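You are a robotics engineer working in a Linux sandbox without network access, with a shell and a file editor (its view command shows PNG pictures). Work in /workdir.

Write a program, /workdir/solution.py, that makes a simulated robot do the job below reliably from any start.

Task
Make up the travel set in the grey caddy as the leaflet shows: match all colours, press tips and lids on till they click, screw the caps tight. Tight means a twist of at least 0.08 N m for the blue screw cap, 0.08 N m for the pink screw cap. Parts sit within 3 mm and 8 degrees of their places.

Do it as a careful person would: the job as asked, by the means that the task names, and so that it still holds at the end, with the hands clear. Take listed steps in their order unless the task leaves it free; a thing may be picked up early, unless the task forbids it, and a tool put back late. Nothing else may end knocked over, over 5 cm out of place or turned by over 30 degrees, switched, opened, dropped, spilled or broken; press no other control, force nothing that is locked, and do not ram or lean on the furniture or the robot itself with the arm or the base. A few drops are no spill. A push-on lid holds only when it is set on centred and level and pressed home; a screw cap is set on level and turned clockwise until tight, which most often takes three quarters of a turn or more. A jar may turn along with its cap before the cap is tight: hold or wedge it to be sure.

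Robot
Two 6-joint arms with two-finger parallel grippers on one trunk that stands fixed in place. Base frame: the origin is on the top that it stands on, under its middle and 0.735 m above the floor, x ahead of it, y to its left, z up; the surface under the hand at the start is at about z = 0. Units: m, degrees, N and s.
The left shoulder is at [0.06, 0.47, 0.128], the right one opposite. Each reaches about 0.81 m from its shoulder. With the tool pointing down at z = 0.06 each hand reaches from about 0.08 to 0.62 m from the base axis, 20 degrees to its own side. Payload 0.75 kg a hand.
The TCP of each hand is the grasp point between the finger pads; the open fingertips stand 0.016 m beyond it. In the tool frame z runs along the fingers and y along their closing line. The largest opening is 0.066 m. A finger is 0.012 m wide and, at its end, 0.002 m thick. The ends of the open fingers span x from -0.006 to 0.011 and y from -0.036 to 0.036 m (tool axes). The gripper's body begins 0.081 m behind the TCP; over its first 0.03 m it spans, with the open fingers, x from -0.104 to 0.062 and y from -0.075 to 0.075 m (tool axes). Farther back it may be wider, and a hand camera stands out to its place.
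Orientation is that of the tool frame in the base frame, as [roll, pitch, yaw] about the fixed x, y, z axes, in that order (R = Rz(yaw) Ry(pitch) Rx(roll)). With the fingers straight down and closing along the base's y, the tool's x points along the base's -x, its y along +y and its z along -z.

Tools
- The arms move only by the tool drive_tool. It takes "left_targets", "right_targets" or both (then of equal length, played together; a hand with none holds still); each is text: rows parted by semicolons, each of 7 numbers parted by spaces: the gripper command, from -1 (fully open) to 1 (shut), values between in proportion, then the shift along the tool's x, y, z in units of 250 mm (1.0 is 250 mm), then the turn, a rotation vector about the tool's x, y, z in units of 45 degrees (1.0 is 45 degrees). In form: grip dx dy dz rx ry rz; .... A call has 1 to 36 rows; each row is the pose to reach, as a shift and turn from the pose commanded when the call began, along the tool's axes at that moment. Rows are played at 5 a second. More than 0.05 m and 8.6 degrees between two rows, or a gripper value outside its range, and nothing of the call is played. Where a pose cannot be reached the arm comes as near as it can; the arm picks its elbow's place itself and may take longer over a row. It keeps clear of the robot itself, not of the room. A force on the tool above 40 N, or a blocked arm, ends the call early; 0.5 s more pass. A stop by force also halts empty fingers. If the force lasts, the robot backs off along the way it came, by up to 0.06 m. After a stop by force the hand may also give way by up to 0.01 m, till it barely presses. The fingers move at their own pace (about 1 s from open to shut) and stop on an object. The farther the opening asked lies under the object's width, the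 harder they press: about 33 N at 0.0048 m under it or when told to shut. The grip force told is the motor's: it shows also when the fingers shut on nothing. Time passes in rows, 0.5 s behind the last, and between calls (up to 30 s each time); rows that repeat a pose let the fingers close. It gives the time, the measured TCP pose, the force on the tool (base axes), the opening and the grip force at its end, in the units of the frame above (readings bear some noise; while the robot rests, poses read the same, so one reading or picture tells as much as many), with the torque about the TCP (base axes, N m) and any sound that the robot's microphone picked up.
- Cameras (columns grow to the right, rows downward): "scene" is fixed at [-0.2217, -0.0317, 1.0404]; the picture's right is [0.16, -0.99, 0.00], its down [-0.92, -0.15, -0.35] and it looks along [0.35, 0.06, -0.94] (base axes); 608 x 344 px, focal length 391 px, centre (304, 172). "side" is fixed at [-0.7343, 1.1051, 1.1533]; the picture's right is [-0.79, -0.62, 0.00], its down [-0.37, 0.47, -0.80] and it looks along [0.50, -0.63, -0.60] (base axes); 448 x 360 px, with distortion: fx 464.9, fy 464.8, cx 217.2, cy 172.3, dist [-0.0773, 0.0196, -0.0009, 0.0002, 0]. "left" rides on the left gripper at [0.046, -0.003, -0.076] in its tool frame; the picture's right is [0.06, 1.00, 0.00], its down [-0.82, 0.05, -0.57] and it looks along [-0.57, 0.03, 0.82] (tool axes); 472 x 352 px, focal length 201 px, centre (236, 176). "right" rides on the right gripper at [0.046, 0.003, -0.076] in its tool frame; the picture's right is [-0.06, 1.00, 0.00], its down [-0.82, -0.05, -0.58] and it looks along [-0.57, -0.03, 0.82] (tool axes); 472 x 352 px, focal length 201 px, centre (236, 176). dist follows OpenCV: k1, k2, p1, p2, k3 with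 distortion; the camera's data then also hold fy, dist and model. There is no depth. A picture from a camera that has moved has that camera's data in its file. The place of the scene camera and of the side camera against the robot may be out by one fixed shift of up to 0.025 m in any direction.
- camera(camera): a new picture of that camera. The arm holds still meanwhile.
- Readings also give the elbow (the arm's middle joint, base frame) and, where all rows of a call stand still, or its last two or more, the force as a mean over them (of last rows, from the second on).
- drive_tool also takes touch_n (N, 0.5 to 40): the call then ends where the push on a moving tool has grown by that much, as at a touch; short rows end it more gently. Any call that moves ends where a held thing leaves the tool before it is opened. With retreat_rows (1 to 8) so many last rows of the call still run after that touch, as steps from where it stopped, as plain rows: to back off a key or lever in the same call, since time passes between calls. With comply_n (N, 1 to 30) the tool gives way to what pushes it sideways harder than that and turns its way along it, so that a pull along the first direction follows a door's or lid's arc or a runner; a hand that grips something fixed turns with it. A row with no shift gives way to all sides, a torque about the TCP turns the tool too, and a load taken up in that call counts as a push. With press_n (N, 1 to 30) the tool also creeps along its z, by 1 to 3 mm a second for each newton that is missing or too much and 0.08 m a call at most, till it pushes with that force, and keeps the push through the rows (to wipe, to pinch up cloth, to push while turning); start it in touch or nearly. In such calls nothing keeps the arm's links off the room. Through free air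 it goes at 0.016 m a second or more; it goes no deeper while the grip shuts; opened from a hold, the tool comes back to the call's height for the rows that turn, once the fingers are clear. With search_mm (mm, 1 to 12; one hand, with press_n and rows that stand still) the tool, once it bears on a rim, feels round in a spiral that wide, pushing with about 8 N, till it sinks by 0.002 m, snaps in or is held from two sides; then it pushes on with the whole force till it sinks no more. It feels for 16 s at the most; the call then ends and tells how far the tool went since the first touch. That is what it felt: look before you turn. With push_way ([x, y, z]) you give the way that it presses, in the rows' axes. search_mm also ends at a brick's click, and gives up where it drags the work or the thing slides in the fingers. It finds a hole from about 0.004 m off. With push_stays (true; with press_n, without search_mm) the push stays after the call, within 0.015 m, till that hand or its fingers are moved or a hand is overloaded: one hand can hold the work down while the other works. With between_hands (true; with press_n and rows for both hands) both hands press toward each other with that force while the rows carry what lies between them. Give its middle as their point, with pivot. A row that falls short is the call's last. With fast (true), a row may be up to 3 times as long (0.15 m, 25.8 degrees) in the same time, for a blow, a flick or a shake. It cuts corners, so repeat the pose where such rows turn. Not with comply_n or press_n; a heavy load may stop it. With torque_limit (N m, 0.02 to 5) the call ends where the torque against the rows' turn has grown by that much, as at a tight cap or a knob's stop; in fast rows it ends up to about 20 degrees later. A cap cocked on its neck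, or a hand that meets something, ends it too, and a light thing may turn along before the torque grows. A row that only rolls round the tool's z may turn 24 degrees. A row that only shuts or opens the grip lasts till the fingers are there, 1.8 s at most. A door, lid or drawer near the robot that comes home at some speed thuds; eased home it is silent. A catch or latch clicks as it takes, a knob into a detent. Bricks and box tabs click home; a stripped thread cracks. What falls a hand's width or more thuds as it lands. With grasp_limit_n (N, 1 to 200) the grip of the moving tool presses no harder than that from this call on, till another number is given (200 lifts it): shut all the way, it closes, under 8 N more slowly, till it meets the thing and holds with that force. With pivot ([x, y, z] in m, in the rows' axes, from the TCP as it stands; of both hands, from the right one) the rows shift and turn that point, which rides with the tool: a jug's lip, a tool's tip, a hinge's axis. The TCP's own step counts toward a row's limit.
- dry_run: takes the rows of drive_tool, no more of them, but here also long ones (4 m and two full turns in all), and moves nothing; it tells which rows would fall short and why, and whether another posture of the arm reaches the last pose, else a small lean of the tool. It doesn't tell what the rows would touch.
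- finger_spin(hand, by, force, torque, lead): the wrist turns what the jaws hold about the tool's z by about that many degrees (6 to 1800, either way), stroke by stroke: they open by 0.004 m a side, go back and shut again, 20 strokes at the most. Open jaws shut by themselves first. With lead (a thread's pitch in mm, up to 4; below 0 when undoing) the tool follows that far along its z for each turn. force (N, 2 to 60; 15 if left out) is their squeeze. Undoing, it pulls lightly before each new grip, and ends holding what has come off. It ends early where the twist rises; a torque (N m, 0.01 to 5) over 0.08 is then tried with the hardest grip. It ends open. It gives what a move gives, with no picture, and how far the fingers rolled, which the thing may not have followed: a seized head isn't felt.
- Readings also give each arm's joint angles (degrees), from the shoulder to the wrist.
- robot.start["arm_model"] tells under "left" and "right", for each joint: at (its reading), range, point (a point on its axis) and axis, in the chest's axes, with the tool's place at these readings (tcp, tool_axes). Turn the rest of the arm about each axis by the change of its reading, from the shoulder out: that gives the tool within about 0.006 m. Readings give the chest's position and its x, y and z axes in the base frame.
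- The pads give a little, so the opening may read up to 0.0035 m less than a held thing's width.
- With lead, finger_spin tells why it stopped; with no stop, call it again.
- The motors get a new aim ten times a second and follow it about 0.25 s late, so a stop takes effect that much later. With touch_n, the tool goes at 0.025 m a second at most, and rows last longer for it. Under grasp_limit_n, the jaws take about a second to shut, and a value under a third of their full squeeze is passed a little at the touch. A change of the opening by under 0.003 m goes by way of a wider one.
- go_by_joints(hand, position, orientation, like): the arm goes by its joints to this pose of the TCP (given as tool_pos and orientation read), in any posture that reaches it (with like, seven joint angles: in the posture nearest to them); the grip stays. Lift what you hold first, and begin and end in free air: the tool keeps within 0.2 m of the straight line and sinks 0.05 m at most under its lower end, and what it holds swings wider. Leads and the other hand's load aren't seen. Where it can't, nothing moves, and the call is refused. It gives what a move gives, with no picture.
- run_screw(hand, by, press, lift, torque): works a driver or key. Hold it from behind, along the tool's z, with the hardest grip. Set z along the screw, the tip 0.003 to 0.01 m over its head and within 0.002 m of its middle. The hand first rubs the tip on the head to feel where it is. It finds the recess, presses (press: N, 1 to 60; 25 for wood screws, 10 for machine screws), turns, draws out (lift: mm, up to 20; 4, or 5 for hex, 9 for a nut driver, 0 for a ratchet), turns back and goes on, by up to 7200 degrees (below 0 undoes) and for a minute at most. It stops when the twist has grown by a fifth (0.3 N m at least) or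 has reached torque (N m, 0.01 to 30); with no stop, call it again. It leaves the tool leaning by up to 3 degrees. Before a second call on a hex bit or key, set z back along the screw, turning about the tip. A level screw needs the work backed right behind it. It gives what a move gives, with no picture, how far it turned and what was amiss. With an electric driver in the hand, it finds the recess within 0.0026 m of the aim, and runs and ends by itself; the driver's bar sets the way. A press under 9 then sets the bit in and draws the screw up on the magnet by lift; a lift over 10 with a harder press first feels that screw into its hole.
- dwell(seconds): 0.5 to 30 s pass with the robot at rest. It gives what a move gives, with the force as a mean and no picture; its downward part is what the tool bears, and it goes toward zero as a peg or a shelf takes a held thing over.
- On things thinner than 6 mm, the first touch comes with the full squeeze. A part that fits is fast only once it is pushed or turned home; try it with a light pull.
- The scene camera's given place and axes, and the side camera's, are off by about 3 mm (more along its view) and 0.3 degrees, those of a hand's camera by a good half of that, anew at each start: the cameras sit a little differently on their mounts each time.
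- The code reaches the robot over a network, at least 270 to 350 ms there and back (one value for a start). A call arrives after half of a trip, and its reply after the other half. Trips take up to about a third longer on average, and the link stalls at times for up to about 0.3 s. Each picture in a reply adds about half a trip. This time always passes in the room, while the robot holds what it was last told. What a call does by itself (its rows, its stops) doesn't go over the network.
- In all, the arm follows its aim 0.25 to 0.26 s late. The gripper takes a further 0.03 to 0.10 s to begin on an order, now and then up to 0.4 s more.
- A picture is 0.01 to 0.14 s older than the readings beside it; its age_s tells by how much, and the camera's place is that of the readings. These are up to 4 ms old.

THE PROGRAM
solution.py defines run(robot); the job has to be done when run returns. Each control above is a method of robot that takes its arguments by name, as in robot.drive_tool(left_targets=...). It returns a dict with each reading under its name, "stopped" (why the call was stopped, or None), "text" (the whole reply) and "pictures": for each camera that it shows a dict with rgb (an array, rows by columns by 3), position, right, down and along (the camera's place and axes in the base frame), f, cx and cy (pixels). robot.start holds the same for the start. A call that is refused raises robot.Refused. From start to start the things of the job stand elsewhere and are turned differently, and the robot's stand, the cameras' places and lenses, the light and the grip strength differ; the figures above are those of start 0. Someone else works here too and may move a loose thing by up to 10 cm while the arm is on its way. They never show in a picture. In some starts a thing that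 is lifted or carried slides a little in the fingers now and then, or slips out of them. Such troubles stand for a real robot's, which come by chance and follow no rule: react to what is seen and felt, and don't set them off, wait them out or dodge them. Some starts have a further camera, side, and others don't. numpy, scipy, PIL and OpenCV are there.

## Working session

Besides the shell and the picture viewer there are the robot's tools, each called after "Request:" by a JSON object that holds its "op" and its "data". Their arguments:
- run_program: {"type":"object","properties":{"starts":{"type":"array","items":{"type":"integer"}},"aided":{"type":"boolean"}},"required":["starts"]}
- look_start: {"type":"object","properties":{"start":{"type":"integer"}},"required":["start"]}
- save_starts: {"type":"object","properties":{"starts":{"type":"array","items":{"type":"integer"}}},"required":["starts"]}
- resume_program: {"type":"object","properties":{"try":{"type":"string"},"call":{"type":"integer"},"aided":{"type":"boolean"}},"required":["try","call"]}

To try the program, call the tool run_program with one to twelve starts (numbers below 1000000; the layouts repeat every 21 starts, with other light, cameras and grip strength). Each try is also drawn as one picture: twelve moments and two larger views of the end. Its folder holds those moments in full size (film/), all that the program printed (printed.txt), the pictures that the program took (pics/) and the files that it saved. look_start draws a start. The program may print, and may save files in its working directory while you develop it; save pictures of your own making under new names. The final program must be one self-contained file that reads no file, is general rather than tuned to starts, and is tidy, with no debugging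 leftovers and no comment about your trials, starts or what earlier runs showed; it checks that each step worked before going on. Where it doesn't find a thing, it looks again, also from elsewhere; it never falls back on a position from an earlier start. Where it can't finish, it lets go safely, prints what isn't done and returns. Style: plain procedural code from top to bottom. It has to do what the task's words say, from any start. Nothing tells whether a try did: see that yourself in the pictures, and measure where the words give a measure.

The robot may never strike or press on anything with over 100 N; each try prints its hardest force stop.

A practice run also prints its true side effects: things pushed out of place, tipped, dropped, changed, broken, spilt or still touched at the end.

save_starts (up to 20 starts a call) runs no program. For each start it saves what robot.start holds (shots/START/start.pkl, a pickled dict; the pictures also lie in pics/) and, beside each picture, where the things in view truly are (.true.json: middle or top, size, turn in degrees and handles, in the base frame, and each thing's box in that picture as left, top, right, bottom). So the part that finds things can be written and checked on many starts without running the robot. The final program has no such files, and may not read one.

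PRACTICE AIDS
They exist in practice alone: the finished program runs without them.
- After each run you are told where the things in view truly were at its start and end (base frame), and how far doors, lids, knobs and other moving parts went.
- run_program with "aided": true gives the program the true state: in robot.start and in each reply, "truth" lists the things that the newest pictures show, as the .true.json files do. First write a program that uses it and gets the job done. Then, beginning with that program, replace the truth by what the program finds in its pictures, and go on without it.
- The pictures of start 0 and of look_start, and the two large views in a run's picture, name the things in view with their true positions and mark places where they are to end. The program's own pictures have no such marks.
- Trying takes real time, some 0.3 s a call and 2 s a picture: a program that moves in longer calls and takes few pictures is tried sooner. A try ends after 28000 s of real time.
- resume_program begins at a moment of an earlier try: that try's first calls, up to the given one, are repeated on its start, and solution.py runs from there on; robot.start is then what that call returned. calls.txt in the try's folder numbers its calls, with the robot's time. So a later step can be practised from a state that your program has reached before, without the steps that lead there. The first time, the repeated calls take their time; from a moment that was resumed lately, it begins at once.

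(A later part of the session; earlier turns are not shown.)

View /workdir/v/a.png

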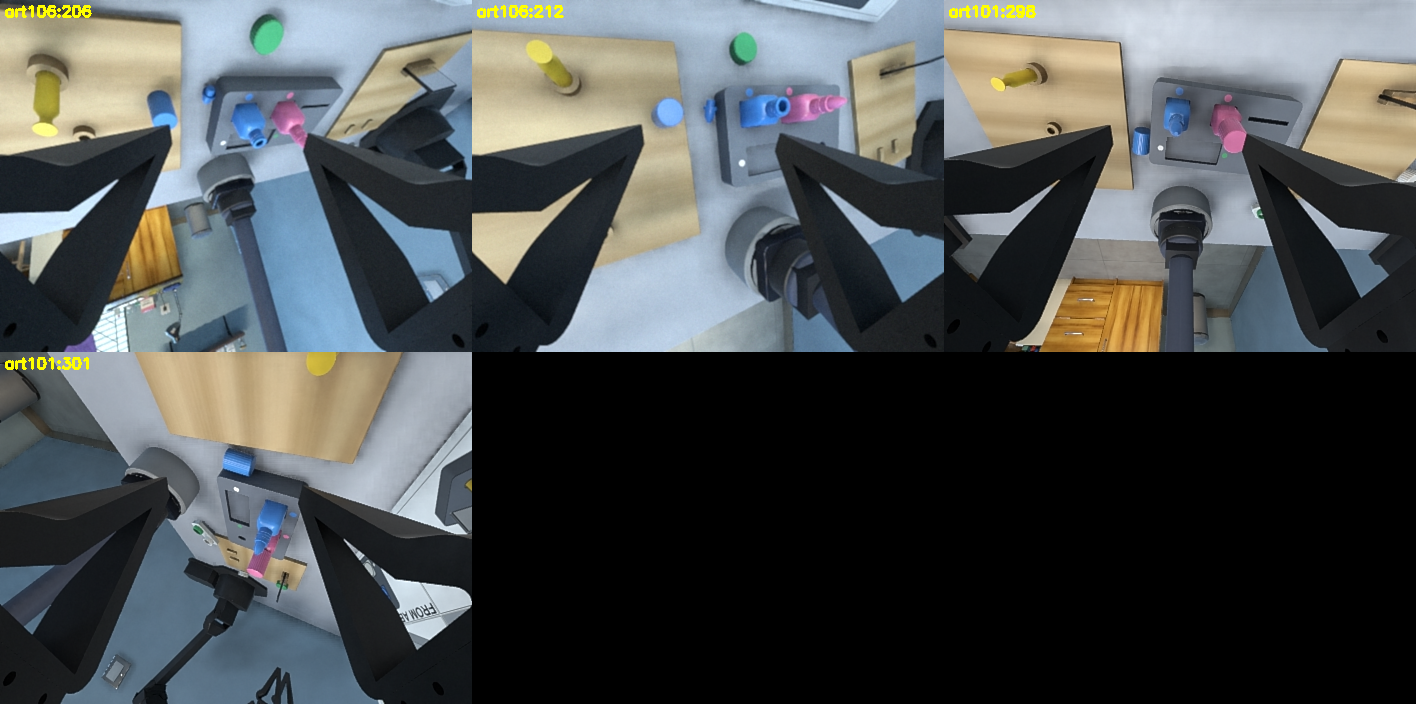

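```bash
cd /workdir; ls; wc -l src/*.py; cat src/6_plan.py
```

```text
__pycache__
build.sh
crop.py
dev
mock.py
mont.py
pics
runs
shots
solution.py
src
start0
t1.py
t10.py
t11.py
t12.py
t13.py
t14.py
t15.py
t16.py
t17.py
t18.py
t19.py
t2.py
t20.py
t21.py
t22.py
t23.py
t24.py
t25.py
t26.py
t27.py
t28.py
t29.py
t3.py
t30.py
t31.py
t32.py
t33.py
t34.py
t35.py
t36.py
t37.py
t38.py
t39.py
t4.py
t40.py
t41.py
t42.py
t43.py
t44.py
t45.py
t46.py
t47.py
t5.py
t50.py
t51.py
t52.py
t53.py
t54.py
t55.py
t56.py
t57.py
t58.py
t59.py
t6.py
t60.py
t61.py
t62.py
t63.py
t64.py
t65.py
t66.py
t67.py
t68.py
t69.py
t7.py
t70.py
t71.py
t72.py
t73.py
t74.py
t75.py
t76.py
t77.py
t78.py
t79.py
t8.py
t80.py
t81.py
t82.py
t83.py
t84.py
t85.py
t86.py
t87.py
t88.py
t89.py
t9.py
t90.py
t91.py
t92.py
t93.py
t94.py
t95.py
truth.py
tt.py
v
   164 src/1_geom.py
   194 src/2_shapes.py
   315 src/3_move.py
   216 src/4_see.py
   384 src/5_find.py
   192 src/6_plan.py
   698 src/7_handle.py
   161 src/9_run.py
  2324 total


# ---------------------------------------------------------------- planning grasps

FINGERTIP, PAD_MIDDLE = 16 * MM, 2.5 * MM
ROUND, SQUARE, DIAGONAL = tuple(range(0, 360, 15)), (0, 90, 180, 270), (45, 135, 225, 315)
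CROSSWISE = tuple(spin for spin in ROUND if not 45 < spin % 180 < 135)
# Where each kind of part may be pinched: x, z, how far behind the fingertips, the width there, and the closing lines about its axis.
PINCHES = {'bottle': ((0, 38, 7, 26, SQUARE), (0, 34, 4, 26, SQUARE), (0, 34, 4, 32.5, DIAGONAL)),
           'tip': ((0, 15.5, 3, 11, ROUND), (0, 17, 2, 11, ROUND), (0, 8, 4, 14.5, ROUND)),
           'cap': ((0, 21, 8, 23, ROUND), (0, 19, 4, 23, ROUND)),
           'lid': ((0, 6.5, 4, 29, ROUND), (0, 5.5, 1.5, 29, ROUND)),
           'case': ((18, 14, 2.5, 24, CROSSWISE), (-18, 14, 2.5, 24, CROSSWISE)),
           'mirror': ((0, 33, 7, 4, (0, 180)), (0, 45, 7, 4, (0, 180)), (0, 38, -1, 48, (90, 270))),
           'applicator': ((0, 36, 6, 12, ROUND), (0, 36, 2, 12, ROUND))}
SLANTS = np.arange(-168, 169, 12) * DEG
# A mirror that has fallen flat may go in any of these ways round.
MIRROR_TWINS = shift(z=0.029) @ turn(X, np.pi * np.array([0, 0, 1, 1])) @ turn(Z, np.pi * np.array([0, 1, 0, 1])) @ shift(z=-0.029)
# What it costs to set a part down on the way and take it anew.
DETOUR = 2.0


def hold_of(pinch, slant, spin):
    """A part's pose in the tool frame."""
    x, z, inset = np.array(pinch[:3]) * MM
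    return shift(PAD_MIDDLE, 0, FINGERTIP - inset) @ turn(Y, np.pi + slant) @ turn(Z, -spin) @ shift(-x, 0, -z)


def comfort(hand, tools, opening, things, leeway=0.0):
    """For each series of tool poses, a cost that grows near limits and obstacles (inf: impossible)."""
    q = joints_for(hand, tools)
    spare = np.minimum(q - JOINT_RANGE[0], JOINT_RANGE[1] - q) / DEG
    cost = (np.clip(1 - spare / [12, 12, 28, 20, 25, 15], 0, 1) ** 2).sum(-1).max(-1) * 3
    cost[~(spare + leeway / 2 > [4, 4, 6, 4, 4, 4]).all((-1, -2))] = np.inf
    cost[~(abs(np.diff(q, axis=-2)) < 35 * DEG).all((-1, -2))] = np.inf
    body = {name: frame for name, frame in things.items() if name in FURNITURE and name != 'table' or name == 'leaflet'}
    floor = {name: frame for name, frame in things.items() if name in ('table', 'caddy', *HOLDERS)}
    rest = {name: frame for name, frame in things.items() if name not in body and name not in floor}
    for group, least, ample in ((floor, -0.3, 2.5), (rest, 1, 7), (body, 3, 16), (None, 0, 18)):
        good = np.isfinite(cost)
        if good.any():
            flat = q[good].reshape(-1, 6)
            if group is None:
                gaps = self_clearance(hand, flat, opening, home(other_hand(hand)), ample * MM)
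            else:
                gaps = clearance(hand, flat, opening, group, None, ample * MM)
            gaps = gaps.reshape(good.sum(), -1).min(1) / MM
            cost[good] += np.where(gaps + leeway < least, np.inf, 3 * ((ample - gaps) / (ample - least)) ** 2)
    return cost


def cheapest(hand, tools, openings, things, leeway=0.0):
    """Cost of each series of tool poses with the best of the openings (each with its own cost), and that opening."""
    costs = np.array([comfort(hand, tools, opening, things, leeway) + extra for opening, extra in openings])
    return costs.min(0), np.array(openings)[costs.argmin(0), 0]


def approach(grasp):
    """Tool poses on the way to a grasp, from the last look on, and up again."""
    return np.stack([grasp @ shift(z=-0.04), grasp @ shift(z=-0.018), grasp, raised(grasp, 0.025), raised(grasp, 0.06)], -3)


def grasps_of(name, frame, hand, things, leeway=0.0):
    """The ways in which the hand can take a part that lies so."""
    grasps, twins = [], MIRROR_TWINS if name == 'mirror' and abs(frame[Z, Z]) < 0.7 else [pose()]
    for twin, (rank, pinch) in product(twins, enumerate(PINCHES[kind(name)])):
        width, spins = pinch[3] * MM, np.array(pinch[4]) * DEG
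        finger = FINGER_BALLS + [0, width / 2, 0, 0]
        balls = np.vstack([finger, finger * [1, -1, 1, 1], HAND_BALLS])
        holds = hold_of(pinch, SLANTS[:, None], spins)
        tools = frame @ twin @ inverse(holds)
        fits = (tools[..., Z, Z] < -0.45) & (abs(tools[..., Z, Y]) < 0.4)
        fits[fits] = (depth_outside(name, holds[fits], balls[:, :3]) - balls[:, 3]).min(-1) > -0.6 * MM
        tools = tools[fits]
        tight = -(depth_outside(name, holds[fits], balls[:, :3] + [0, 0, 0.002]) - balls[:, 3]).min(-1) / MM
        costs, openings = cheapest(hand, approach(tools), ((width + 0.018, 0), (width + 0.011, 0.6), (width + 0.006, 1.8)), things, leeway)
        costs += (lean(tools @ turn(X, np.pi)) / (40 * DEG)) ** 2 + (tools[:, Z, Y] / 0.2) ** 2 + 0.3 * rank ** 3 + np.clip(tight - 0.6, 0, 1)
        for tried_name, tried_tool in session['tried']:
            near = length((tools - tried_tool)[:, :3].reshape(-1, 12) * ([1, 1, 1, 30] * 3))
            costs += 3 * (tried_name == name) * np.exp(-(near / 0.7) ** 2)
        for cost, opening, slant, spin in zip(costs, openings, *np.nonzero(fits)):
            if np.isfinite(cost):
                grasps.append({'cost': cost, 'hand': hand, 'pinch': pinch, 'slant': SLANTS[slant], 'spin': spins[spin],
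                               'opening': opening, 'twin': twin})
    return grasps


def best_plan(name, grasps, goal, depth, things):
    """The best of the grasps for setting the part down at the goal, coming from depth above it; None if none will do."""
    step = SYMMETRY.get(kind(name), 15) * DEG
    known, best = {}, None
    for grasp in sorted(grasps, key=lambda grasp: grasp['cost']):
        cost = grasp['cost'] + ((grasp['slant'] - 4 * DEG) / (45 * DEG)) ** 2 * (depth > 0)
        if best and cost >= best['cost'] or depth > 0 and abs(grasp['slant']) > 90 * DEG:
            continue
        spin = (grasp['spin'] + 1e-6) % step
        key = grasp['hand'], grasp['pinch'], grasp['slant'], round(spin, 3)
        if key not in known:
            width, turns = grasp['pinch'][3] * MM, np.arange(0, 359 * DEG, step)
            tools = goal @ turn(Z, turns) @ inverse(hold_of(grasp['pinch'], grasp['slant'], spin))
            series = np.stack([raised(tools, height) for height in (0, depth / 2 + 0.01, depth + 0.025, depth + 0.06)], 1)
            costs, releases = cheapest(grasp['hand'], series, ((width + 0.01, 0), (width + 0.005, 0.5)), things)
            costs += (tools[:, Z, Y] / 0.2) ** 2 + (depth == 0) * (lean(tools @ turn(X, np.pi)) / (40 * DEG)) ** 2
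            known[key] = costs.min(), releases[costs.argmin()], turns[costs.argmin()]
        extra, release, turned = known[key]
        if cost + extra < (best['cost'] if best else np.inf):
            best = {**grasp, 'cost': cost + extra, 'release': release, 'turn': turned + spin - grasp['spin']}
    return best


def free_spots(name, hand, shared=False):
    """Open, level places that the hand reaches with ease, or that lie toward the other hand; the best first."""
    grid = np.mgrid[0.0:0.44:0.02, -0.1 if shared else 0.08:0.44:0.02, 0:1].reshape(3, -1).T * [1, SIDE[hand], 1]
    around = ground(grid[:, None] + rotated(turn(Z, np.arange(0, 360, 30) * DEG), [0.045, 0, 0]))
    grid[:, Z] = around.max(1)
    room = distance(grid + 0.012 * UP, all_but(name, 'table', *HOLDERS), 0.1)
    level = (np.ptp(around, axis=1) == 0) & (distance(grid + 0.004 * UP, all_but(name, 'table'), 0.01) > 0.003)
    for board in HOLDERS:
        if board in place:
            posts = mapped(place[board], np.c_[SHAPES[board]['blocks'][1:, :2], np.zeros(3)])
            level &= length((grid[:, None] - posts)[..., :2]).min(1) > 0.05
    awkward = length(grid - SHOULDER[other_hand(hand)]) if shared else 0.4 * abs(length((grid - SHOULDER[hand])[:, :2]) - 0.3)
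    merit = room - awkward - ~level
    spots = []
    for k in np.argsort(-merit):
        if len(spots) < 2 and level[k] and room[k] > 0.04 and all(length(grid[k] - spot) > 0.08 for spot in spots):
            spots.append(grid[k])
    return spots


def resting_poses(name, spot):
    """The ways in which a part can be left on this spot."""
    frames = []
    for tilt in RESTS[kind(name)][0][:2]:
        span = 360 if tilt or name == 'case' else 1
        frames += list(turn(Z, np.arange(0, span, 40) * DEG) @ turn(X, tilt * DEG) @ shift(*-SHAPES[name]['centre']))
    return [shift(*spot) @ raised(frame, -mapped(frame, SHAPES[name]['hull'])[:, Z].min()) for frame in frames]


def plan_for(name, aside=False):
    """How to bring the part to its seat or, where that is awkward, first to a better place (its 'stop'); None if there is no way."""
    if kind(name) not in SYMMETRY:
        axis = place[name][:3, Z]
        place[name] = shift(*place[name][:3, 3]) @ turn(Z, np.arctan2(axis[Y], axis[X])) @ turn(Y, lean(place[name]))
    things, detour = all_but(name), DETOUR * (1 + 2 * session['moved'].count(name))
    seat, depth = None if aside else seat_of(name), SEATS[name][2] * MM
    # A part that seems to lie a little above or under the ground is on it, so the fingers have that much room.
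    frame = dropped(name, place[name])
    frame = frame if abs(frame - place[name])[Z, 3] < 0.0045 else place[name]
    for leeway in (0, 2, 4.5):
        grasps = {hand: grasps_of(name, frame, hand, things, leeway) for hand in HANDS}
        best = None if aside else best_plan(name, grasps['left'] + grasps['right'], seat, depth, things)
        for hand in sorted(HANDS, key=lambda hand: -SIDE[hand] * place[name][Y, 3]):
            if not grasps[hand] or best and best['cost'] < min(grasp['cost'] for grasp in grasps[hand]) + detour:
                continue
            spots = free_spots(name, hand) + free_spots(name, hand, shared=True)[:session['moved'].count(name)]
            for stop in (stop for spot in spots for stop in resting_poses(name, spot)):
                first = best_plan(name, grasps[hand], stop, 0, things)
                if not first or best and first['cost'] + detour > best['cost']:
                    continue
                second = {'cost': 0} if aside else (best_plan(name, grasps_of(name, stop, hand, things), seat, depth, things)
                                                    or best_plan(name, grasps_of(name, stop, other_hand(hand), things), seat, depth, things))
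                cost = first['cost'] + detour + (second['cost'] if second else 30)
                if not best or cost < best['cost']:
                    best = {**first, 'cost': cost, 'stop': stop}
        if best:
            return best
    return None


def overhead(hand, tool, opening):
    """Joint angles above this tool pose: clear of any part, as far as the arm can rise there."""
    low = clearance(hand, joints_for(hand, tool), opening, {'table': pose()}, load_of(hand), SAFE_HEIGHT)[0]
    tools = raised(tool, (SAFE_HEIGHT - low) * np.linspace(1, 0, 6))
    good = np.isfinite(comfort(hand, tools[:, None], opening, all_but(arms[hand]['part'])))
    return joints_for(hand, tools[good.argmax() if good.any() else -1])


def viewpoints(point, taken):
    """Hands and joint angles for a look at the point; the best come first, and differ most from the views taken."""
    yaw, pitch, roll = np.mgrid[0:360:30, -25:26:25, -25:26:25].reshape(3, -1)
    tools = pointing_down(*point, yaw, pitch, roll) @ shift(0.026, 0, -0.14)
    tools = raised(tools, np.maximum(SAFE_HEIGHT + 0.025 - tools[:, Z, 3], 0))
    options = []
    for hand in HANDS:
        q, cameras = joints_for(hand, tools), tools @ arms[hand]['mount']
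        costs = comfort(hand, tools[:, None], OPEN, place) + 0.3 * abs(q - arms[hand]['q']).max(1) + (not parked(other_hand(hand)))
        for view in taken:
            costs += 3 * np.exp(-(length(cameras[:, :3, 3] - view['camera'][:3, 3]) / 0.1) ** 2)
        for k in np.flatnonzero(np.isfinite(costs)):
            options.append((costs[k] + 5 * hidden({'camera': cameras[k]}, point[None] + 0.03 * UP, all_but(*SEATS))[0], hand, q[k]))
    return [option[1:] for option in sorted(options, key=lambda option: option[0])]
```

```bash
cd /workdir; cat src/7_handle.py
```

```text
# ---------------------------------------------------------------- keeping track

# Per part: what it goes into or onto, where it sits there, and how far that lies under the mouth.
SEATS = {'blue bottle': ('caddy', (*POCKETS['blue bottle'], 8), 20), 'pink bottle': ('caddy', (*POCKETS['pink bottle'], 8), 20),
         'blue tip': ('blue bottle', (0, 0, 59), 7), 'pink tip': ('pink bottle', (0, 0, 59), 7),
         'blue cap': ('blue bottle', (0, 0, 55), 13.5), 'pink cap': ('pink bottle', (0, 0, 55), 13.5),
         'case': ('caddy', (*POCKETS['case'], 22), 6),
         'green lid': ('case', (*WELLS['green lid'], 9), 8), 'white lid': ('case', (*WELLS['white lid'], 9), 8),
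         'mirror': ('caddy', (*POCKETS['mirror'], 10), 18), 'applicator': ('caddy', (*POCKETS['applicator'], 8), 20)}
SNAPPING = ('tip', 'lid')
SEARCH_GRID = np.mgrid[0:0.37:0.18, -0.425:0.43:0.17, 0:1].reshape(3, -1).T

# How each part stands: 'lost', 'loose', 'started' (in its seat, but not home or not fast) or 'done'.
status = {}


def seat_of(name):
    host, spot, _ = SEATS[name]
    return place[host] @ shift(*np.array(spot) * MM)


def turn_in_seat(name):
    """The nearest turn about its axis with which the part fits its seat."""
    angle, step = heading(inverse(seat_of(name)) @ place[name]), SYMMETRY.get(kind(name), 0) * DEG
    return np.round(angle / step) * step if step else angle


def move_with_riders(name, frame):
    for rider, (host, _, _) in SEATS.items():
        if host == name and status[rider] in ('started', 'done'):
            move_with_riders(rider, frame @ inverse(place[name]) @ place[rider])
    place[name] = pose(Rotation.from_matrix(frame[:3, :3]).as_matrix(), frame[:3, 3])


def refit_caddy(view, riders=()):
    """Finds the caddy again, near its place or wherever it has got to; tells whether it showed."""
    before, trials = place['caddy'], []
    for afar in (False, True):
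        if afar:
            found = trials[0]['share'] < 0.65 and caddy_in(view, least=0.35)
            if not found:
                break
            move_with_riders('caddy', found['pose'])
        level = upright(raised(place['caddy'], -place['caddy'][Z, 3]))
        trials.append(fit('caddy', level, [view], (3, 3, 1, 0.4, 0.4, 2), start=place['caddy'], reaches=(8, 5, 3, 2, 1.5), riders=riders))
        dbg('  caddy', afar, trials[-1]['share'], trials[-1]['count'], trials[-1]['move'])
    found = max(trials, key=lambda trial: trial['count'])
    shown = (found['share'] - 0.4) * found['count'] > 7
    session['astray'] = not shown and (session['astray'] or found['total'] > 60)
    move_with_riders('caddy', found['pose'] if shown else before)
    return shown


def sight_seat(name, view):
    """Finds the caddy and, within the play of its pocket, what the part goes onto; tells whether they showed."""
    hosts = {SEATS[name][0]} - {'caddy'}
    if not refit_caddy(view, hosts):
        return False
    for host in hosts:
        found = fit(host, seat_of(host) @ turn(Z, turn_in_seat(host)), [view], (0.25, 0.25, 0.1, 0.5, 0.5, 0.5), reaches=(4, 3, 2, 1.5))
        dbg('  host', host, found['share'], found['count'], found['move'])
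        move_with_riders(host, found['pose'])
    return True


def height_in_seat(name, view):
    """How far above home the part stands in its seat; None if it doesn't show there."""
    if name not in session['offered'] or status.get(SEATS[name][0], 'done') != 'done' or not sight_seat(name, view):
        return None
    seat = seat_of(name) @ turn(Z, turn_in_seat(name))
    if edge_on(name, seat, view):
        return None
    sliding = kind(name) not in ('cap', *SNAPPING)
    sway = 2 if sliding else 0.7
    trials = [fit(name, raised(seat, height * MM), [view], (0.4, 0.4, 1.5, sway, sway, 0.6), reaches=(3, 2, 1.5))
              for height in np.arange(0, 0.75 * SEATS[name][2], 3)]
    found = max(trials, key=lambda trial: trial['count'] * trial['share'])
    if sliding and found['count'] * found['share'] < 1.3 * trials[0]['count'] * trials[0]['share'] + 4:
        found = trials[0]
    free = fit(name, found['pose'], [view], (3, 3, 3, 6, 6, 6), centre_of(name, found['pose']), reaches=(6, 4, 3, 2, 1.5))
    dbg('  in seat', name, found['share'], found['count'], 'free', free['count'], free['move'], offset(found['pose'], seat) / [MM, MM, MM, DEG, DEG, DEG])
    frame = found['pose']
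    shown = found['share'] > (0.55 if sliding else 0.4) and found['count'] > 8 and free['count'] < 1.4 * found['count'] + 8
    if kind(name) == 'tip':
        # A bare neck has much the outline of a tip, but its bore is dark and it lacks the nozzle.
        (bore, rim), weight = ring_tones(view, raised(seat, 7 * MM), (2.5, 6.2), all_but(name))
        gain, area = coverage(name, seat, [view], [evidence(view, name)])
        frame = frame if shown else raised(seat, 2 * MM)
        shown = (np.median(rim) - np.median(bore) < 0.31 if weight else shown) and gain > -0.6 * area - 8
        dbg('  bare', np.median(rim) - np.median(bore), weight, gain, area)
    if not shown:
        return None
    move_with_riders(name, frame)
    return frame[Z, 3] - seat[Z, 3]


def judge(name, view, leeway=3.5):
    """Sets the part's status if it shows in its seat; tells whether it does."""
    height = height_in_seat(name, view)
    if height is not None:
        home_will_do = kind(name) not in ('cap', *SNAPPING)
        status[name] = 'done' if name in session['fast'] or home_will_do and height < leeway * MM else 'started'
    return height is not None


def convincing(found):
    return bool(found) and found['share'] > max(0.5, 0.95 - found['filled']) and found['filled'] > 0.2 and found['count'] > 12


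def review(name, view):
    """Brings a loose part's place up to date as far as this view shows it; tells whether it lay as thought."""
    frames = shift(*np.mgrid[-10:11:2, -10:11:2, 0:1].reshape(3, -1) * MM) @ place[name]
    starts = place[name], frames[coverage(name, frames, [view], [evidence(view, name)], 3)[0].argmax()]
    trials = [fit(name, frame, [view], (3, 3, 1, 0.5, 0.5, 2), centre_of(name, frame), reaches=(4, 3, 2, 1.5)) for frame in starts]
    found = trials[0] if trials[0]['share'] > 0.65 else max(trials, key=lambda trial: trial['count'])
    dbg('  review', name, found['share'], found['count'], offset(found['pose'], place[name])[:3] / MM)
    if trials[0]['total'] < 12:
        return True
    if found['share'] > 0.45:
        place[name] = found['pose']
        return True
    found = locate(name, [view])
    if convincing(found):
        place[name] = found['pose']
    else:
        status[name] = 'lost'
    return False


def review_around(point, view):
    """Reviews the loose parts near the point; tells whether they all lay as thought."""
    held = arms[view['hand']]['part']
    near = [name for name in SEATS if status[name] == 'loose' and name != held and length((place[name][:3, 3] - point)[:2]) < 0.13]
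    return all([review(name, view) for name in near])


def mirror_by_corners(view, expected, track):
    """Edge-on, the held mirror is a strip with a step in tone at each corner; these tell how it sits within its plane."""
    def corners(frames):
        local = mapped(inverse(view['camera']) @ frames, np.array([(-24, 0, 0), (24, 0, 0), (24, 0, 58), (-24, 0, 58)]) * MM)
        at = pixels(view, local)
        picks = np.stack([at[..., 1].argmin(-1), length(local).argmin(-1), at[..., 1].argmax(-1)], -1)
        return np.take_along_axis(at, picks[..., None], -2)

    rows = np.arange(len(view['rgb']))
    line = np.c_[np.interp(rows, *corners(expected).T[::-1]), rows]
    tones = sum(sample(view['rgb'], line + [k, 0]) for k in (-1, 0, 1)) / 3
    drops = length(np.roll(tones, 1, 0) + np.roll(tones, 2, 0) - np.roll(tones, -1, 0) - np.roll(tones, -2, 0)) / 2
    steps = np.clip((drops - 16) / 16, 0, 1) * (drops >= np.roll(drops, 1)) * (drops > np.roll(drops, -1))
    nearby = (steps * np.exp(-((rows[:, None] - rows) / 2.2) ** 2)).max(1)
    moves = np.mgrid[-3.75:22:0.75, -8:8.1:0.8, -24:24.1:1.2].reshape(3, -1)
    frames = track @ shift(moves[0] * MM, 0, moves[1] * MM) @ turn(Y, moves[2] * DEG) @ inverse(track) @ expected
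    ends = corners(frames)[..., 1]
    crossed = (np.interp(ends[:, 1:] - 5, rows, np.cumsum(steps)) - np.interp(ends[:, :2] + 6, rows, np.cumsum(steps))).clip(0).sum(1)
    oddness = np.log1p((moves.T / [3, 1.2, 2.5]) ** 2).sum(1)
    merit = np.interp(ends, rows, nearby).sum(1) - 0.5 * crossed - 0.17 * oddness + 0.45 * (oddness < 0.01)
    dbg('  corners', moves[:, merit.argmax()], merit.max(), np.interp(ends[merit.argmax()], rows, nearby), crossed[merit.argmax()])
    return frames[merit.argmax()]


def refit_held(hand, view, way=-UP, slides=(3, 6, 9), swings=()):
    """Follows the held part. It may have slid this way or turned in the fingers, but that counts only if it fits far better."""
    arm = arms[hand]
    name, expected, across = arm['part'], view['tool'] @ arm['anchor'], view['tool'][:3, Y]
    pivot = view['tool'] @ shift(PAD_MIDDLE, 0, 0.011)
    way = unit(way - across * (way @ across))
    track = pose(np.c_[way, across, np.cross(way, across)], pivot[:3, 3])
    if edge_on(name, expected, view):
        expected, slides, swings = mirror_by_corners(view, expected, track), (), ()
        arm['anchor'] = inverse(view['tool']) @ expected
    best = fit(name, expected, [view], (0.3, 0.3, 0.1, 0.1, 0.2, 0.3), pivot, reaches=(3, 2, 1.5))
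    dbg('  held', name, best['share'], best['count'], best['move'])
    slid = [fit(name, shift(*way * slide * MM) @ expected, [view], (2, 0.3, 0.3, 0.1, 0.2, 0.3), track, reaches=(4, 3, 2, 1.5))
            for slide in slides]
    swung = [fit(name, expected, [view], (2, 0.3, 4, 0.2, 6, 1), pivot, pivot @ turn(Y, swing * DEG) @ inverse(pivot) @ best['pose'], (7, 5, 3, 2, 1.5))
             for swing in swings]
    axle = pose(expected[:3, :3], pivot[:3, 3])
    rolled = [fit(name, expected, [view], (0.5, 0.3, 0.3, 0.3, 0.3, 5), axle, axle @ turn(Z, roll * DEG) @ inverse(axle) @ expected, (7, 5, 3, 2, 1.5))
              for roll in (-8, 0, 8) if name == 'case']
    for trials, least, better in ((slid, 0.5, 1.3), (rolled, 0.4, 1.1), (swung, 0.72, 1.3)):
        found = max(trials, key=lambda trial: trial['count'] * trial['share'], default=best)
        if found['share'] > least and found['count'] > better * best['count'] + 5:
            dbg('  SLID', found['share'], found['count'], offset(found['pose'], expected) / [MM, MM, MM, DEG, DEG, DEG])
            best, arm['anchor'] = found, inverse(view['tool']) @ found['pose']
    place[name], arm['hold'] = best['pose'], inverse(view['tool']) @ best['pose']


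def sideways(hand):
    """The level direction along the finger pads."""
    return unit(np.cross(tool_pose(hand)[:3, Y], UP))


def side_looks(hand, tool):
    """Views from either side of a tool pose, which itself has the mirror edge-on."""
    for side in (1, -1):
        goal = overhead(hand, tool @ shift(y=0.05 * side), arms[hand]['opening'])
        if within_range(goal) and plan_path(hand, arms[hand]['q'], goal, arms[hand]['opening']):
            travel(hand, goal)
            yield look(hand)


def look_at(point, taken):
    """A new view of the point, or None if no hand gets there."""
    for hand, q in viewpoints(point, taken)[:4]:
        try:
            park(other_hand(hand))
            travel(hand, q, OPEN)
            stay(hand)
            return look(hand)
        except Trouble:
            continue
    return None


def hunt_caddy():
    last, views = place['caddy'][:3, 3], []
    for point in [last] * 3 + sorted(SEARCH_GRID, key=lambda point: length(point - last)):
        view = look_at(point, views)
        if view and refit_caddy(view):
            return
        views += [view] * bool(view)
    raise Trouble('the caddy is not to be seen')


def hunt(name):
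    """Looks for a lost part from several sides: first round where it last was, then all over the table."""
    last = middle_of(name, dropped(name, place[name])) if name in place else place['caddy'][:3, 3]
    points = [last] * 3 + sorted(SEARCH_GRID, key=lambda point: length(point - last))
    views, checked = [], [last]
    while points:
        point = points.pop(0)
        view = look_at(point, sum(session['vain'][name], views))
        if not view:
            continue
        views.append(view)
        if length(point - place['caddy'][:3, 3]) < 0.15 and judge(name, view):
            return
        review_around(point, view)
        found = locate(name, views)
        dbg('  hunt', name, point / MM, found and (middle_of(name, found['pose']) / MM, found['share'], found['filled'], found['count'], found['views']))
        if convincing(found) and found['views'] > 1:
            place[name], status[name] = found['pose'], 'loose'
            session['fast'].discard(name)
            session['offered'].discard(name)
            return
        if found and found['share'] > 0.35 and length(middle_of(name, found['pose']) - checked).min() > 0.03:
            checked.append(middle_of(name, found['pose']))
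            points[:0] = checked[-1:] * 2
    session['vain'][name].append([{'camera': view['camera']} for view in views])
    raise Trouble('the %s is not to be seen' % name)


# ---------------------------------------------------------------- handling parts

# Per kind of part, on its way in: its tilt, how far its low edge starts short of the wall, how far that edge stands out,
# the push against the wall, how deep it is led then, the least depth at which it is truly in, and where its corner points.
ENTRIES = {'bottle': (9, 2.2, 16, 1.0, 5, 15, 45), 'tip': (13, 1.6, 4.2, 0.7, 5, 3, 0), 'cap': (5, -1.2, 11, 0.5, 8, 4.7, 0),
           'case': (7, 2.5, 33, 1.0, 5, 3.3, 45), 'lid': (7, -2, 14.5, 0.9, 5, 3.5, 0),
           'mirror': (13, 4.2, 22.6, 0.9, 5, 10, 25), 'applicator': (12, 2, 5.9, 0.8, 5, 13, 0)}
ENTRY_UNITS = np.array([DEG, MM, MM, 1, MM, MM, DEG])
CAP_PINCH, CAP_OPENING, CAP_STEP = (-2.5, 21, 8, 23), 0.034, 24 * DEG
# A cap is tight when it resists by this much more than it does while running down its thread.
TIGHT_TWIST = 0.095


def grasp_pose(name, plan):
    return place[name] @ inverse(hold_of(plan['pinch'], plan['slant'], plan['spin']))


def between_pads(name, hold, plan):
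    """A part's pose in the tool once the pads have squared it up."""
    pinch = np.array([plan['pinch'][0], 0, plan['pinch'][1]]) * MM
    own = rotated(inverse(hold), [0, 1, 0]) * [1, 1, 0]
    if kind(name) in ('bottle', 'mirror'):
        own = np.round(own)
    twist = np.cross(rotated(hold, unit(own)), [0, 1, 0])
    return nudged(hold @ shift(*pinch), np.r_[0, -mapped(hold, pinch)[Y], 0, twist]) @ shift(*-pinch)


def sight_part(name, views):
    """Finds the part again in the close views on the way to it; those from before it has moved are dropped."""
    if status[name] == 'started':
        seen = any([height_in_seat(name, view) is not None for view in views])
    else:
        found = fit_loose(name, place[name], views, (7, 5, 3, 2, 1.5))
< truncated lines 288-389 >
...))) @ seat_of(name) @ shift(z=SEATS[name][2] * MM) @ turn(Z, plan['turn'])


def sunk(name):
    return seat_of(name)[Z, 3] + SEATS[name][2] * MM - place[name][Z, 3]


def leaning(mouth, way, back, height, tilt):
    return nudged(mouth, np.r_[height * UP - back * way, tilt * np.cross(UP, way)])


def outward(hand, point):
    """The level direction in which the arm is stiffest."""
    return unit((point - SHOULDER[hand]) * [1, 1, 0])


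def ways_in(name, plan):
    """Directions in which the part may lean on its way in, the best first."""
    hand, mouth = plan['hand'], mouth_of(name, plan)
    tilt, back, *_, corner = ENTRIES[kind(name)] * ENTRY_UNITS
    stiff = outward(hand, mouth[:3, 3])
    if corner:
        ways = rotated(turn(Z, np.array([corner, -corner, np.pi + corner, np.pi - corner])), mouth[:3, X])
    else:
        ways = rotated(turn(Z, np.arange(0, 360, 30) * DEG), stiff)
    seated = raised(mouth, -SEATS[name][2] * MM)
    tools = np.array([[leaning(mouth, way, back, height, tilt) for height in (0.02, 0.001)] + [seated] for way in ways]) @ inverse(arms[hand]['hold'])
    costs = comfort(hand, tools, arms[hand]['width'], all_but(name), 3) + 2 * (1 - abs(ways @ stiff)) - 0.3 * ways @ stiff * (-1 if kind(name) == 'lid' else 1)
    if not np.isfinite(costs).any():
        raise Trouble('the %s cannot go in as it is held' % name)
    return ways[np.argsort(costs)[:np.isfinite(costs).sum()]]


def hover(name, plan, way, height):
    """The tool pose that holds the part's low edge this high over the mouth."""
    tilt, back, reach = (ENTRIES[kind(name)] * ENTRY_UNITS)[:3]
    return leaning(mouth_of(name, plan), way, back, reach * np.sin(tilt) + height, tilt) @ inverse(arms[plan['hand']]['hold'])


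def sight_work(hand, swings=()):
    """Looks at the held part and at its seat; tells whether the seat showed."""
    arm, view = arms[hand], look(hand)
    name = arm['part']
    refit_held(hand, view, swings=swings)
    if kind(name) in HOLLOW and view['camera'][Z, 3] > place[name][Z, 3] + 0.04 and wrong_way_round(name, place[name], [view], 0.45):
        arm.update({key: turned_over(name, arm[key]) for key in ('hold', 'anchor', 'origin')})
        raise Trouble('the %s is upside down' % name)
    shown = sight_seat(name, view)
    if session['astray']:
        raise Trouble('the caddy is not where it was')
    return shown


def come_down(name, plan, way):
    """Brings the part close over the mouth; tells whether it has met nothing on the way."""
    hand = plan['hand']
    for height in (0.013, 0.009, 0.005)[2 * (kind(name) != 'cap'):]:
        glide(hand, hover(name, plan, way, height), 0.04)
        if touching(hand):
            return False
    return True


def lead_in(name, plan, way):
    """Dips the part's low edge into the mouth, slides it to the wall, and straightens it on the way down."""
    hand, mouth = plan['hand'], mouth_of(name, plan)
    tilt, back, _, strength, depth = (ENTRIES[kind(name)] * ENTRY_UNITS)[:5]
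    slide, stiff = way * np.sign(back), outward(hand, mouth[:3, 3])
    push = strength * (slide + 1.2 * stiff * (slide @ stiff))
    dbg('  hover', rel(name, plan, way))
    for level in np.array([0, -1.5, -3]) * MM:
        bear(hand, leaning(mouth, way, back, level, tilt), -2 * UP, 2 if level else 3)
        dbg('  dip', rel(name, plan, way), arms[hand]['push'])
        if arms[hand]['push'] > 2.4:
            break
    bear(hand, leaning(mouth, way, 0, level, tilt), push - 2 * UP, 4)
    dbg('  slide', rel(name, plan, way), arms[hand]['push'])
    bear(hand, raised(mouth, level - 0.001), push - 2.5 * UP, 5)
    dbg('  straight', rel(name, plan, way), arms[hand]['push'])
    bear(hand, raised(mouth, -depth), 0.2 * push - UP, 3)
    dbg('  sink', rel(name, plan, way), arms[hand]['push'])


def lower(name, plan):
    """Takes the part on down toward its seat till it meets resistance."""
    hand, depth = plan['hand'], SEATS[name][2] * MM
    for level in np.r_[np.arange(sunk(name) + 0.005, depth - 0.002, 0.005), depth]:
        if kind(name) in ('cap', *SNAPPING) or arms[hand]['push'] > 6:
            break
        bear(hand, raised(mouth_of(name, plan), -level), -(3 if level == depth else 1) * UP, 2)
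        dbg('  lower', rel(name, plan), arms[hand]['push'])


def bottle_hangs_on(name, view):
    """Whether the cap has caught the thread after all, so that its bottle has come up with it."""
    bottle = SEATS[name][0]
    refit_held(view['hand'], view)
    sight_seat(name, view)
    hanging = place[name] @ shift(z=-(SEATS[name][1][Z] + 5) * MM)
    hanging = hanging @ turn(Z, heading(inverse(hanging) @ place[bottle]))
    stands = fit(bottle, place[bottle], [view], (0.4, 0.4, 0.2, 1, 1, 1), reaches=(4, 3, 2, 1.5))
    hangs = fit(bottle, hanging, [view], (0.4, 0.4, 0.7, 1.5, 1.5, 1.5), pose(position=place[name][:3, 3]), reaches=(4, 3, 2, 1.5))
    dbg('  hangs', hangs['share'], hangs['count'], 'stands', stands['share'], stands['count'])
    return hangs['share'] > 0.8 and hangs['count'] > 1.4 * stands['count'] + 4


def insert(name, plan):
    """Brings the held part over its seat and into it; further tries lean another way and aim a little aside."""
    hand = plan['hand']
    arm = arms[hand]
    over_nozzle = 0.017 * (kind(name) == 'cap')
    session['offered'].add(name)
    for _ in range(2):
        before = place['caddy']
        travel(hand, overhead(hand, hover(name, plan, ways_in(name, plan)[0], 0.022 + over_nozzle), arm['width']))
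        shown = sight_work(hand)
        if length(place['caddy'][:3, 3] - before[:3, 3]) < 0.012:
            break
    ways = ways_in(name, plan)
    dbg('  way', ways[0], outward(hand, seat_of(name)[:3, 3]))
    if sunk(name) < -0.04 - over_nozzle:
        travel(hand, joints_for(hand, hover(name, plan, ways[0], 0.02 + over_nozzle)))
    if not shown:
        glide(hand, hover(name, plan, ways[0], over_nozzle + 0.01))
        shown = sight_work(hand)
    for attempt, aside in enumerate((0, 0, 2, -2, 3.5, -3.5)):
        way, plan['aside'] = ways[attempt % 2 % len(ways)], sideways(hand) * aside * MM
        if over_nozzle and sunk(name) < -0.012:
            trim(hand, hover(name, plan, way, over_nozzle + 0.004), arm['hold'][:3, 3], 1.2 * MM)
        free = come_down(name, plan, way)
        if not sight_work(hand, (-28, -14, 0, 14, 28) * (attempt > 0)) and not shown:
            raise Trouble('the seat of the %s does not show' % name)
        if free:
            trim(hand, hover(name, plan, way, 0.004 if over_nozzle else 0.003), arm['hold'][:3, 3], 0.9 * MM)
        early = (tool_pose(hand) - hover(name, plan, way, 0))[Z, 3]
        if not touching(hand):
            lead_in(name, plan, way)
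        elif 0 < early < 0.008:
            dbg('  EARLY', early / MM, arm['push'])
            arm['anchor'] = arm['hold'] = inverse(tool_pose(hand)) @ raised(tool_pose(hand) @ arm['anchor'], -early)
        if sunk(name) > 2.5 * MM:
            lower(name, plan)
        if sunk(name) > ENTRIES[kind(name)][5] * MM or name in session['fast']:
            return
        glide(hand, raised(tool_pose(hand), max(sunk(name), 0) + 0.005))
        if over_nozzle and bottle_hangs_on(name, look(hand)):
            return bear(hand, raised(seat_of(name), 0.005) @ turn(Z, plan['turn']), -2 * UP, 5)
        if not ready(name):
            break
    raise Trouble('the %s does not go in' % name)


def press_home(name, plan):
    """Presses a tip or lid till it clicks, as hard as the arm is stiff enough for, lets go of the part and looks how it stands."""
    hand = plan['hand']
    status[name] = 'started'
    most = min(0.04 / length(give(hand, place[name], UP)[:3]), 29)
    for force in np.unique(np.minimum((7, 12, 18, 24, 29), most)):
        if kind(name) in SNAPPING and name not in session['fast']:
            bear(hand, raised(mouth_of(name, plan), -sunk(name)), -force * UP, 3)
            dbg('  press', force, rel(name, plan), arms[hand]['push'])
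    leeway = 3.5 if sunk(name) > (SEATS[name][2] - 3) * MM else 1.5
    let_go(hand, plan['release'])
    if not any(judge(name, view, leeway) for view in (side_looks(hand, tool_pose(hand)) if name == 'mirror' else [look(hand)])):
        status[name] = 'done' if name in session['fast'] else 'lost'


def deliver(name, aside=False):
    """Takes a loose part to its seat, or to a better place."""
    plan = plan_for(name, aside)
    dbg('PLAN', name, plan and {key: value for key, value in plan.items() if key not in ('pinch', 'twin')}, plan and plan['pinch'][:4], 'from', middle_of(name, place[name]) / MM, lean(place[name]) / DEG)
    if not plan:
        status[name] = 'lost'
        raise Trouble('no hand can take the %s' % name)
    hand, place[name] = plan['hand'], place[name] @ plan['twin']
    grip(name, plan)
    refit_held(hand, look(hand), sideways(hand), (-3, 3))
    glide(hand, raised(tool_pose(hand), 0.03))
    if 'stop' in plan:
        session['moved'].append(name)
        set_down(hand, plan['stop'] @ turn(Z, plan['turn']))
    else:
        insert(name, plan)
        press_home(name, plan)


def push_again(name):
    """Grips a part that has stuck on its way in and pushes it on; if that fails, it is to be put in anew."""
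    grasps = [grasp for hand in HANDS for grasp in grasps_of(name, place[name], hand, all_but(name), 2)]
    if not grasps:
        raise Trouble('no hand can take the %s' % name)
    plan = min(grasps, key=lambda grasp: grasp['cost'])
    grip(name, plan)
    plan.update(turn=turn_in_seat(name), release=plan['opening'])
    lower(name, plan)
    press_home(name, plan)
    if status[name] == 'started':
        status[name] = 'loose'


def free_arc(name):
    """The hand that can turn the cap farthest in one stroke, the cap's heading at the start, and the number of steps."""
    hold, best = hold_of(CAP_PINCH, 0, 0), (None, 0, 0)
    for hand in sorted(HANDS, key=parked):
        q = np.tile(joints_for(hand, upright(place[name]) @ inverse(hold)), (27, 1))
        q[:, 5] = -SIDE[hand] * np.linspace(-13, 13, 27) * CAP_STEP / 2
        tools = tool_pose(hand, q)
        good = comfort(hand, np.stack([tools, raised(tools, 0.04)], 1), CAP_OPENING, all_but(name, name.replace('cap', 'tip'))) < 5
        for first in np.flatnonzero(good):
            steps = (np.r_[good[first:], False].argmin() - 1) // 2
            if steps > best[2] + 2 * (best[0] not in (None, hand)):
                best = hand, heading(tools[first] @ hold), steps
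    return best


def twist_by(hand, axis, angle):
    """Turns the held cap clockwise about this upright axis while pressing it down."""
    cap = place[arms[hand]['part']]
    bear(hand, shift(*axis[:2], cap[Z, 3]) @ turn(Z, heading(cap) - angle), -5 * UP, int(np.ceil(abs(angle) / (8.1 * DEG))))
    dbg('  twist', heading(cap) / DEG, (place[arms[hand]['part']][:3, 3] - axis) / MM, arms[hand]['twist'], arms[hand]['push'], arms[hand]['width'] / MM)


def stroke(hand, steps, twists):
    """Turns the held cap on by so many steps; tells whether it has come tight."""
    arm = arms[hand]
    axis = place[arm['part']][:3, 3]
    for _ in range(steps):
        twist_by(hand, axis, CAP_STEP)
        tight = np.median(twists) + TIGHT_TWIST
        if arm['twist'] > tight - 0.02:
            twist_by(hand, axis, CAP_STEP / 3)
            if arm['twist'] > tight:
                return True
        twists.append(arm['twist'])
        if length((place[arm['part']][:3, 3] - axis)[:2]) > 0.004 or not within_range(arm['q'] + [0, 0, 0, 0, 0, -SIDE[hand] * 1.5 * CAP_STEP]):
            break
    return False


def screw(name):
    """Turns a cap that sits on its neck, stroke by stroke, till it is tight."""
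    hand, first, steps = free_arc(name)
    dbg('SCREW', name, hand, first / DEG, steps)
    if not hand:
        raise Trouble('no hand can turn the %s' % name)
    plan = {'hand': hand, 'pinch': CAP_PINCH, 'slant': 0, 'spin': 0, 'opening': CAP_OPENING}
    arm, twists = arms[hand], [0.06]
    place[name] = shift(*place[name][:3, 3]) @ turn(Z, first)
    grip(name, plan)
    for _ in range(int(np.ceil(60 / steps))):
        axis, start = place[name][:2, 3], arm['q'][5]
        tight = stroke(hand, steps, twists)
        if tight:
            break
        open_up(hand, CAP_OPENING)
        place[name] = shift(*axis, place[name][Z, 3]) @ turn(Z, first)
        back = np.r_[arm['aim'][:5], start]
        play(hand, rows_along(hand, [arm['aim'], back], 0.05, 22 * DEG) + [back], fast=True)
        glide(hand, grasp_pose(name, plan))
        trim(hand, grasp_pose(name, plan), [0, 0, 0.012], 0.9 * MM, 3)
        shut_on(name, plan)
    let_go(hand, CAP_OPENING)
    height = height_in_seat(name, look(hand))
    dbg('  tight', tight, height)
    if height is None:
        status[name] = 'lost'
    if not tight or height is not None and height > 2.5 * MM:
        raise Trouble('the %s does not come tight' % name)
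    session['fast'].add(name)
    status[name] = 'done'


def places_to_leave(hand):
    """Poses in which the held part can be left as it is held, the best first; one from a holder goes back there if it can."""
    arm = arms[hand]
    name = arm['part']
    turns = turn(Z, np.arange(0, 360, SYMMETRY.get(kind(name), 30)) * DEG)
    goals = np.concatenate([[arm['origin']], *(stop @ turns for spot in free_spots(name, hand) for stop in resting_poses(name, spot))])
    tools = goals @ inverse(arm['hold'])
    costs = comfort(hand, np.stack([tools, raised(tools, 0.05)], 1), arm['width'] + 0.01, all_but(name), 1)
    costs += (lean(tools @ turn(X, np.pi)) / (40 * DEG)) ** 2 + lean(goals) + 20 * lean(goals) * (name == 'case')
    costs[0] += -9 if name in HELD_UPRIGHT and lean(goals[0]) < 10 * DEG else 3
    return [goals[k] for k in np.argsort(costs)[:2] if np.isfinite(costs[k])]


def recover(hand):
    """Frees the hand after a trouble; a loose part that it still holds is set down in a safe place."""
    arm = arms[hand]
    name = arm['part']
    if name and status[name] == 'loose' and holding(hand):
        for goal in places_to_leave(hand) + [dropped(name, place[name])]:
            try:
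                glide(hand, raised(tool_pose(hand), 0.03 * (place[name][Z, 3] < SAFE_HEIGHT)))
                return set_down(hand, goal)
            except Trouble as trouble:
                dbg('  while putting back:', trouble)
                if not arm['part'] or not holding(hand):
                    break
    if name:
        status[name] = 'lost'
        place[name] = place[name] if holding(hand) else dropped(name, place[name])
    try:
        if arm['part'] or arm['opening'] == 0:
            arm['part'] = None
            stay(hand, min(arm['width'] + 0.012, OPEN))
        low = clearance(hand, arm['q'], arm['width'], {'table': pose()}, None, SAFE_HEIGHT)[0]
        if low < SAFE_HEIGHT - 0.01:
            glide(hand, raised(tool_pose(hand), min(SAFE_HEIGHT - low, 0.04)))
    except Trouble as trouble:
        print(trouble)
```

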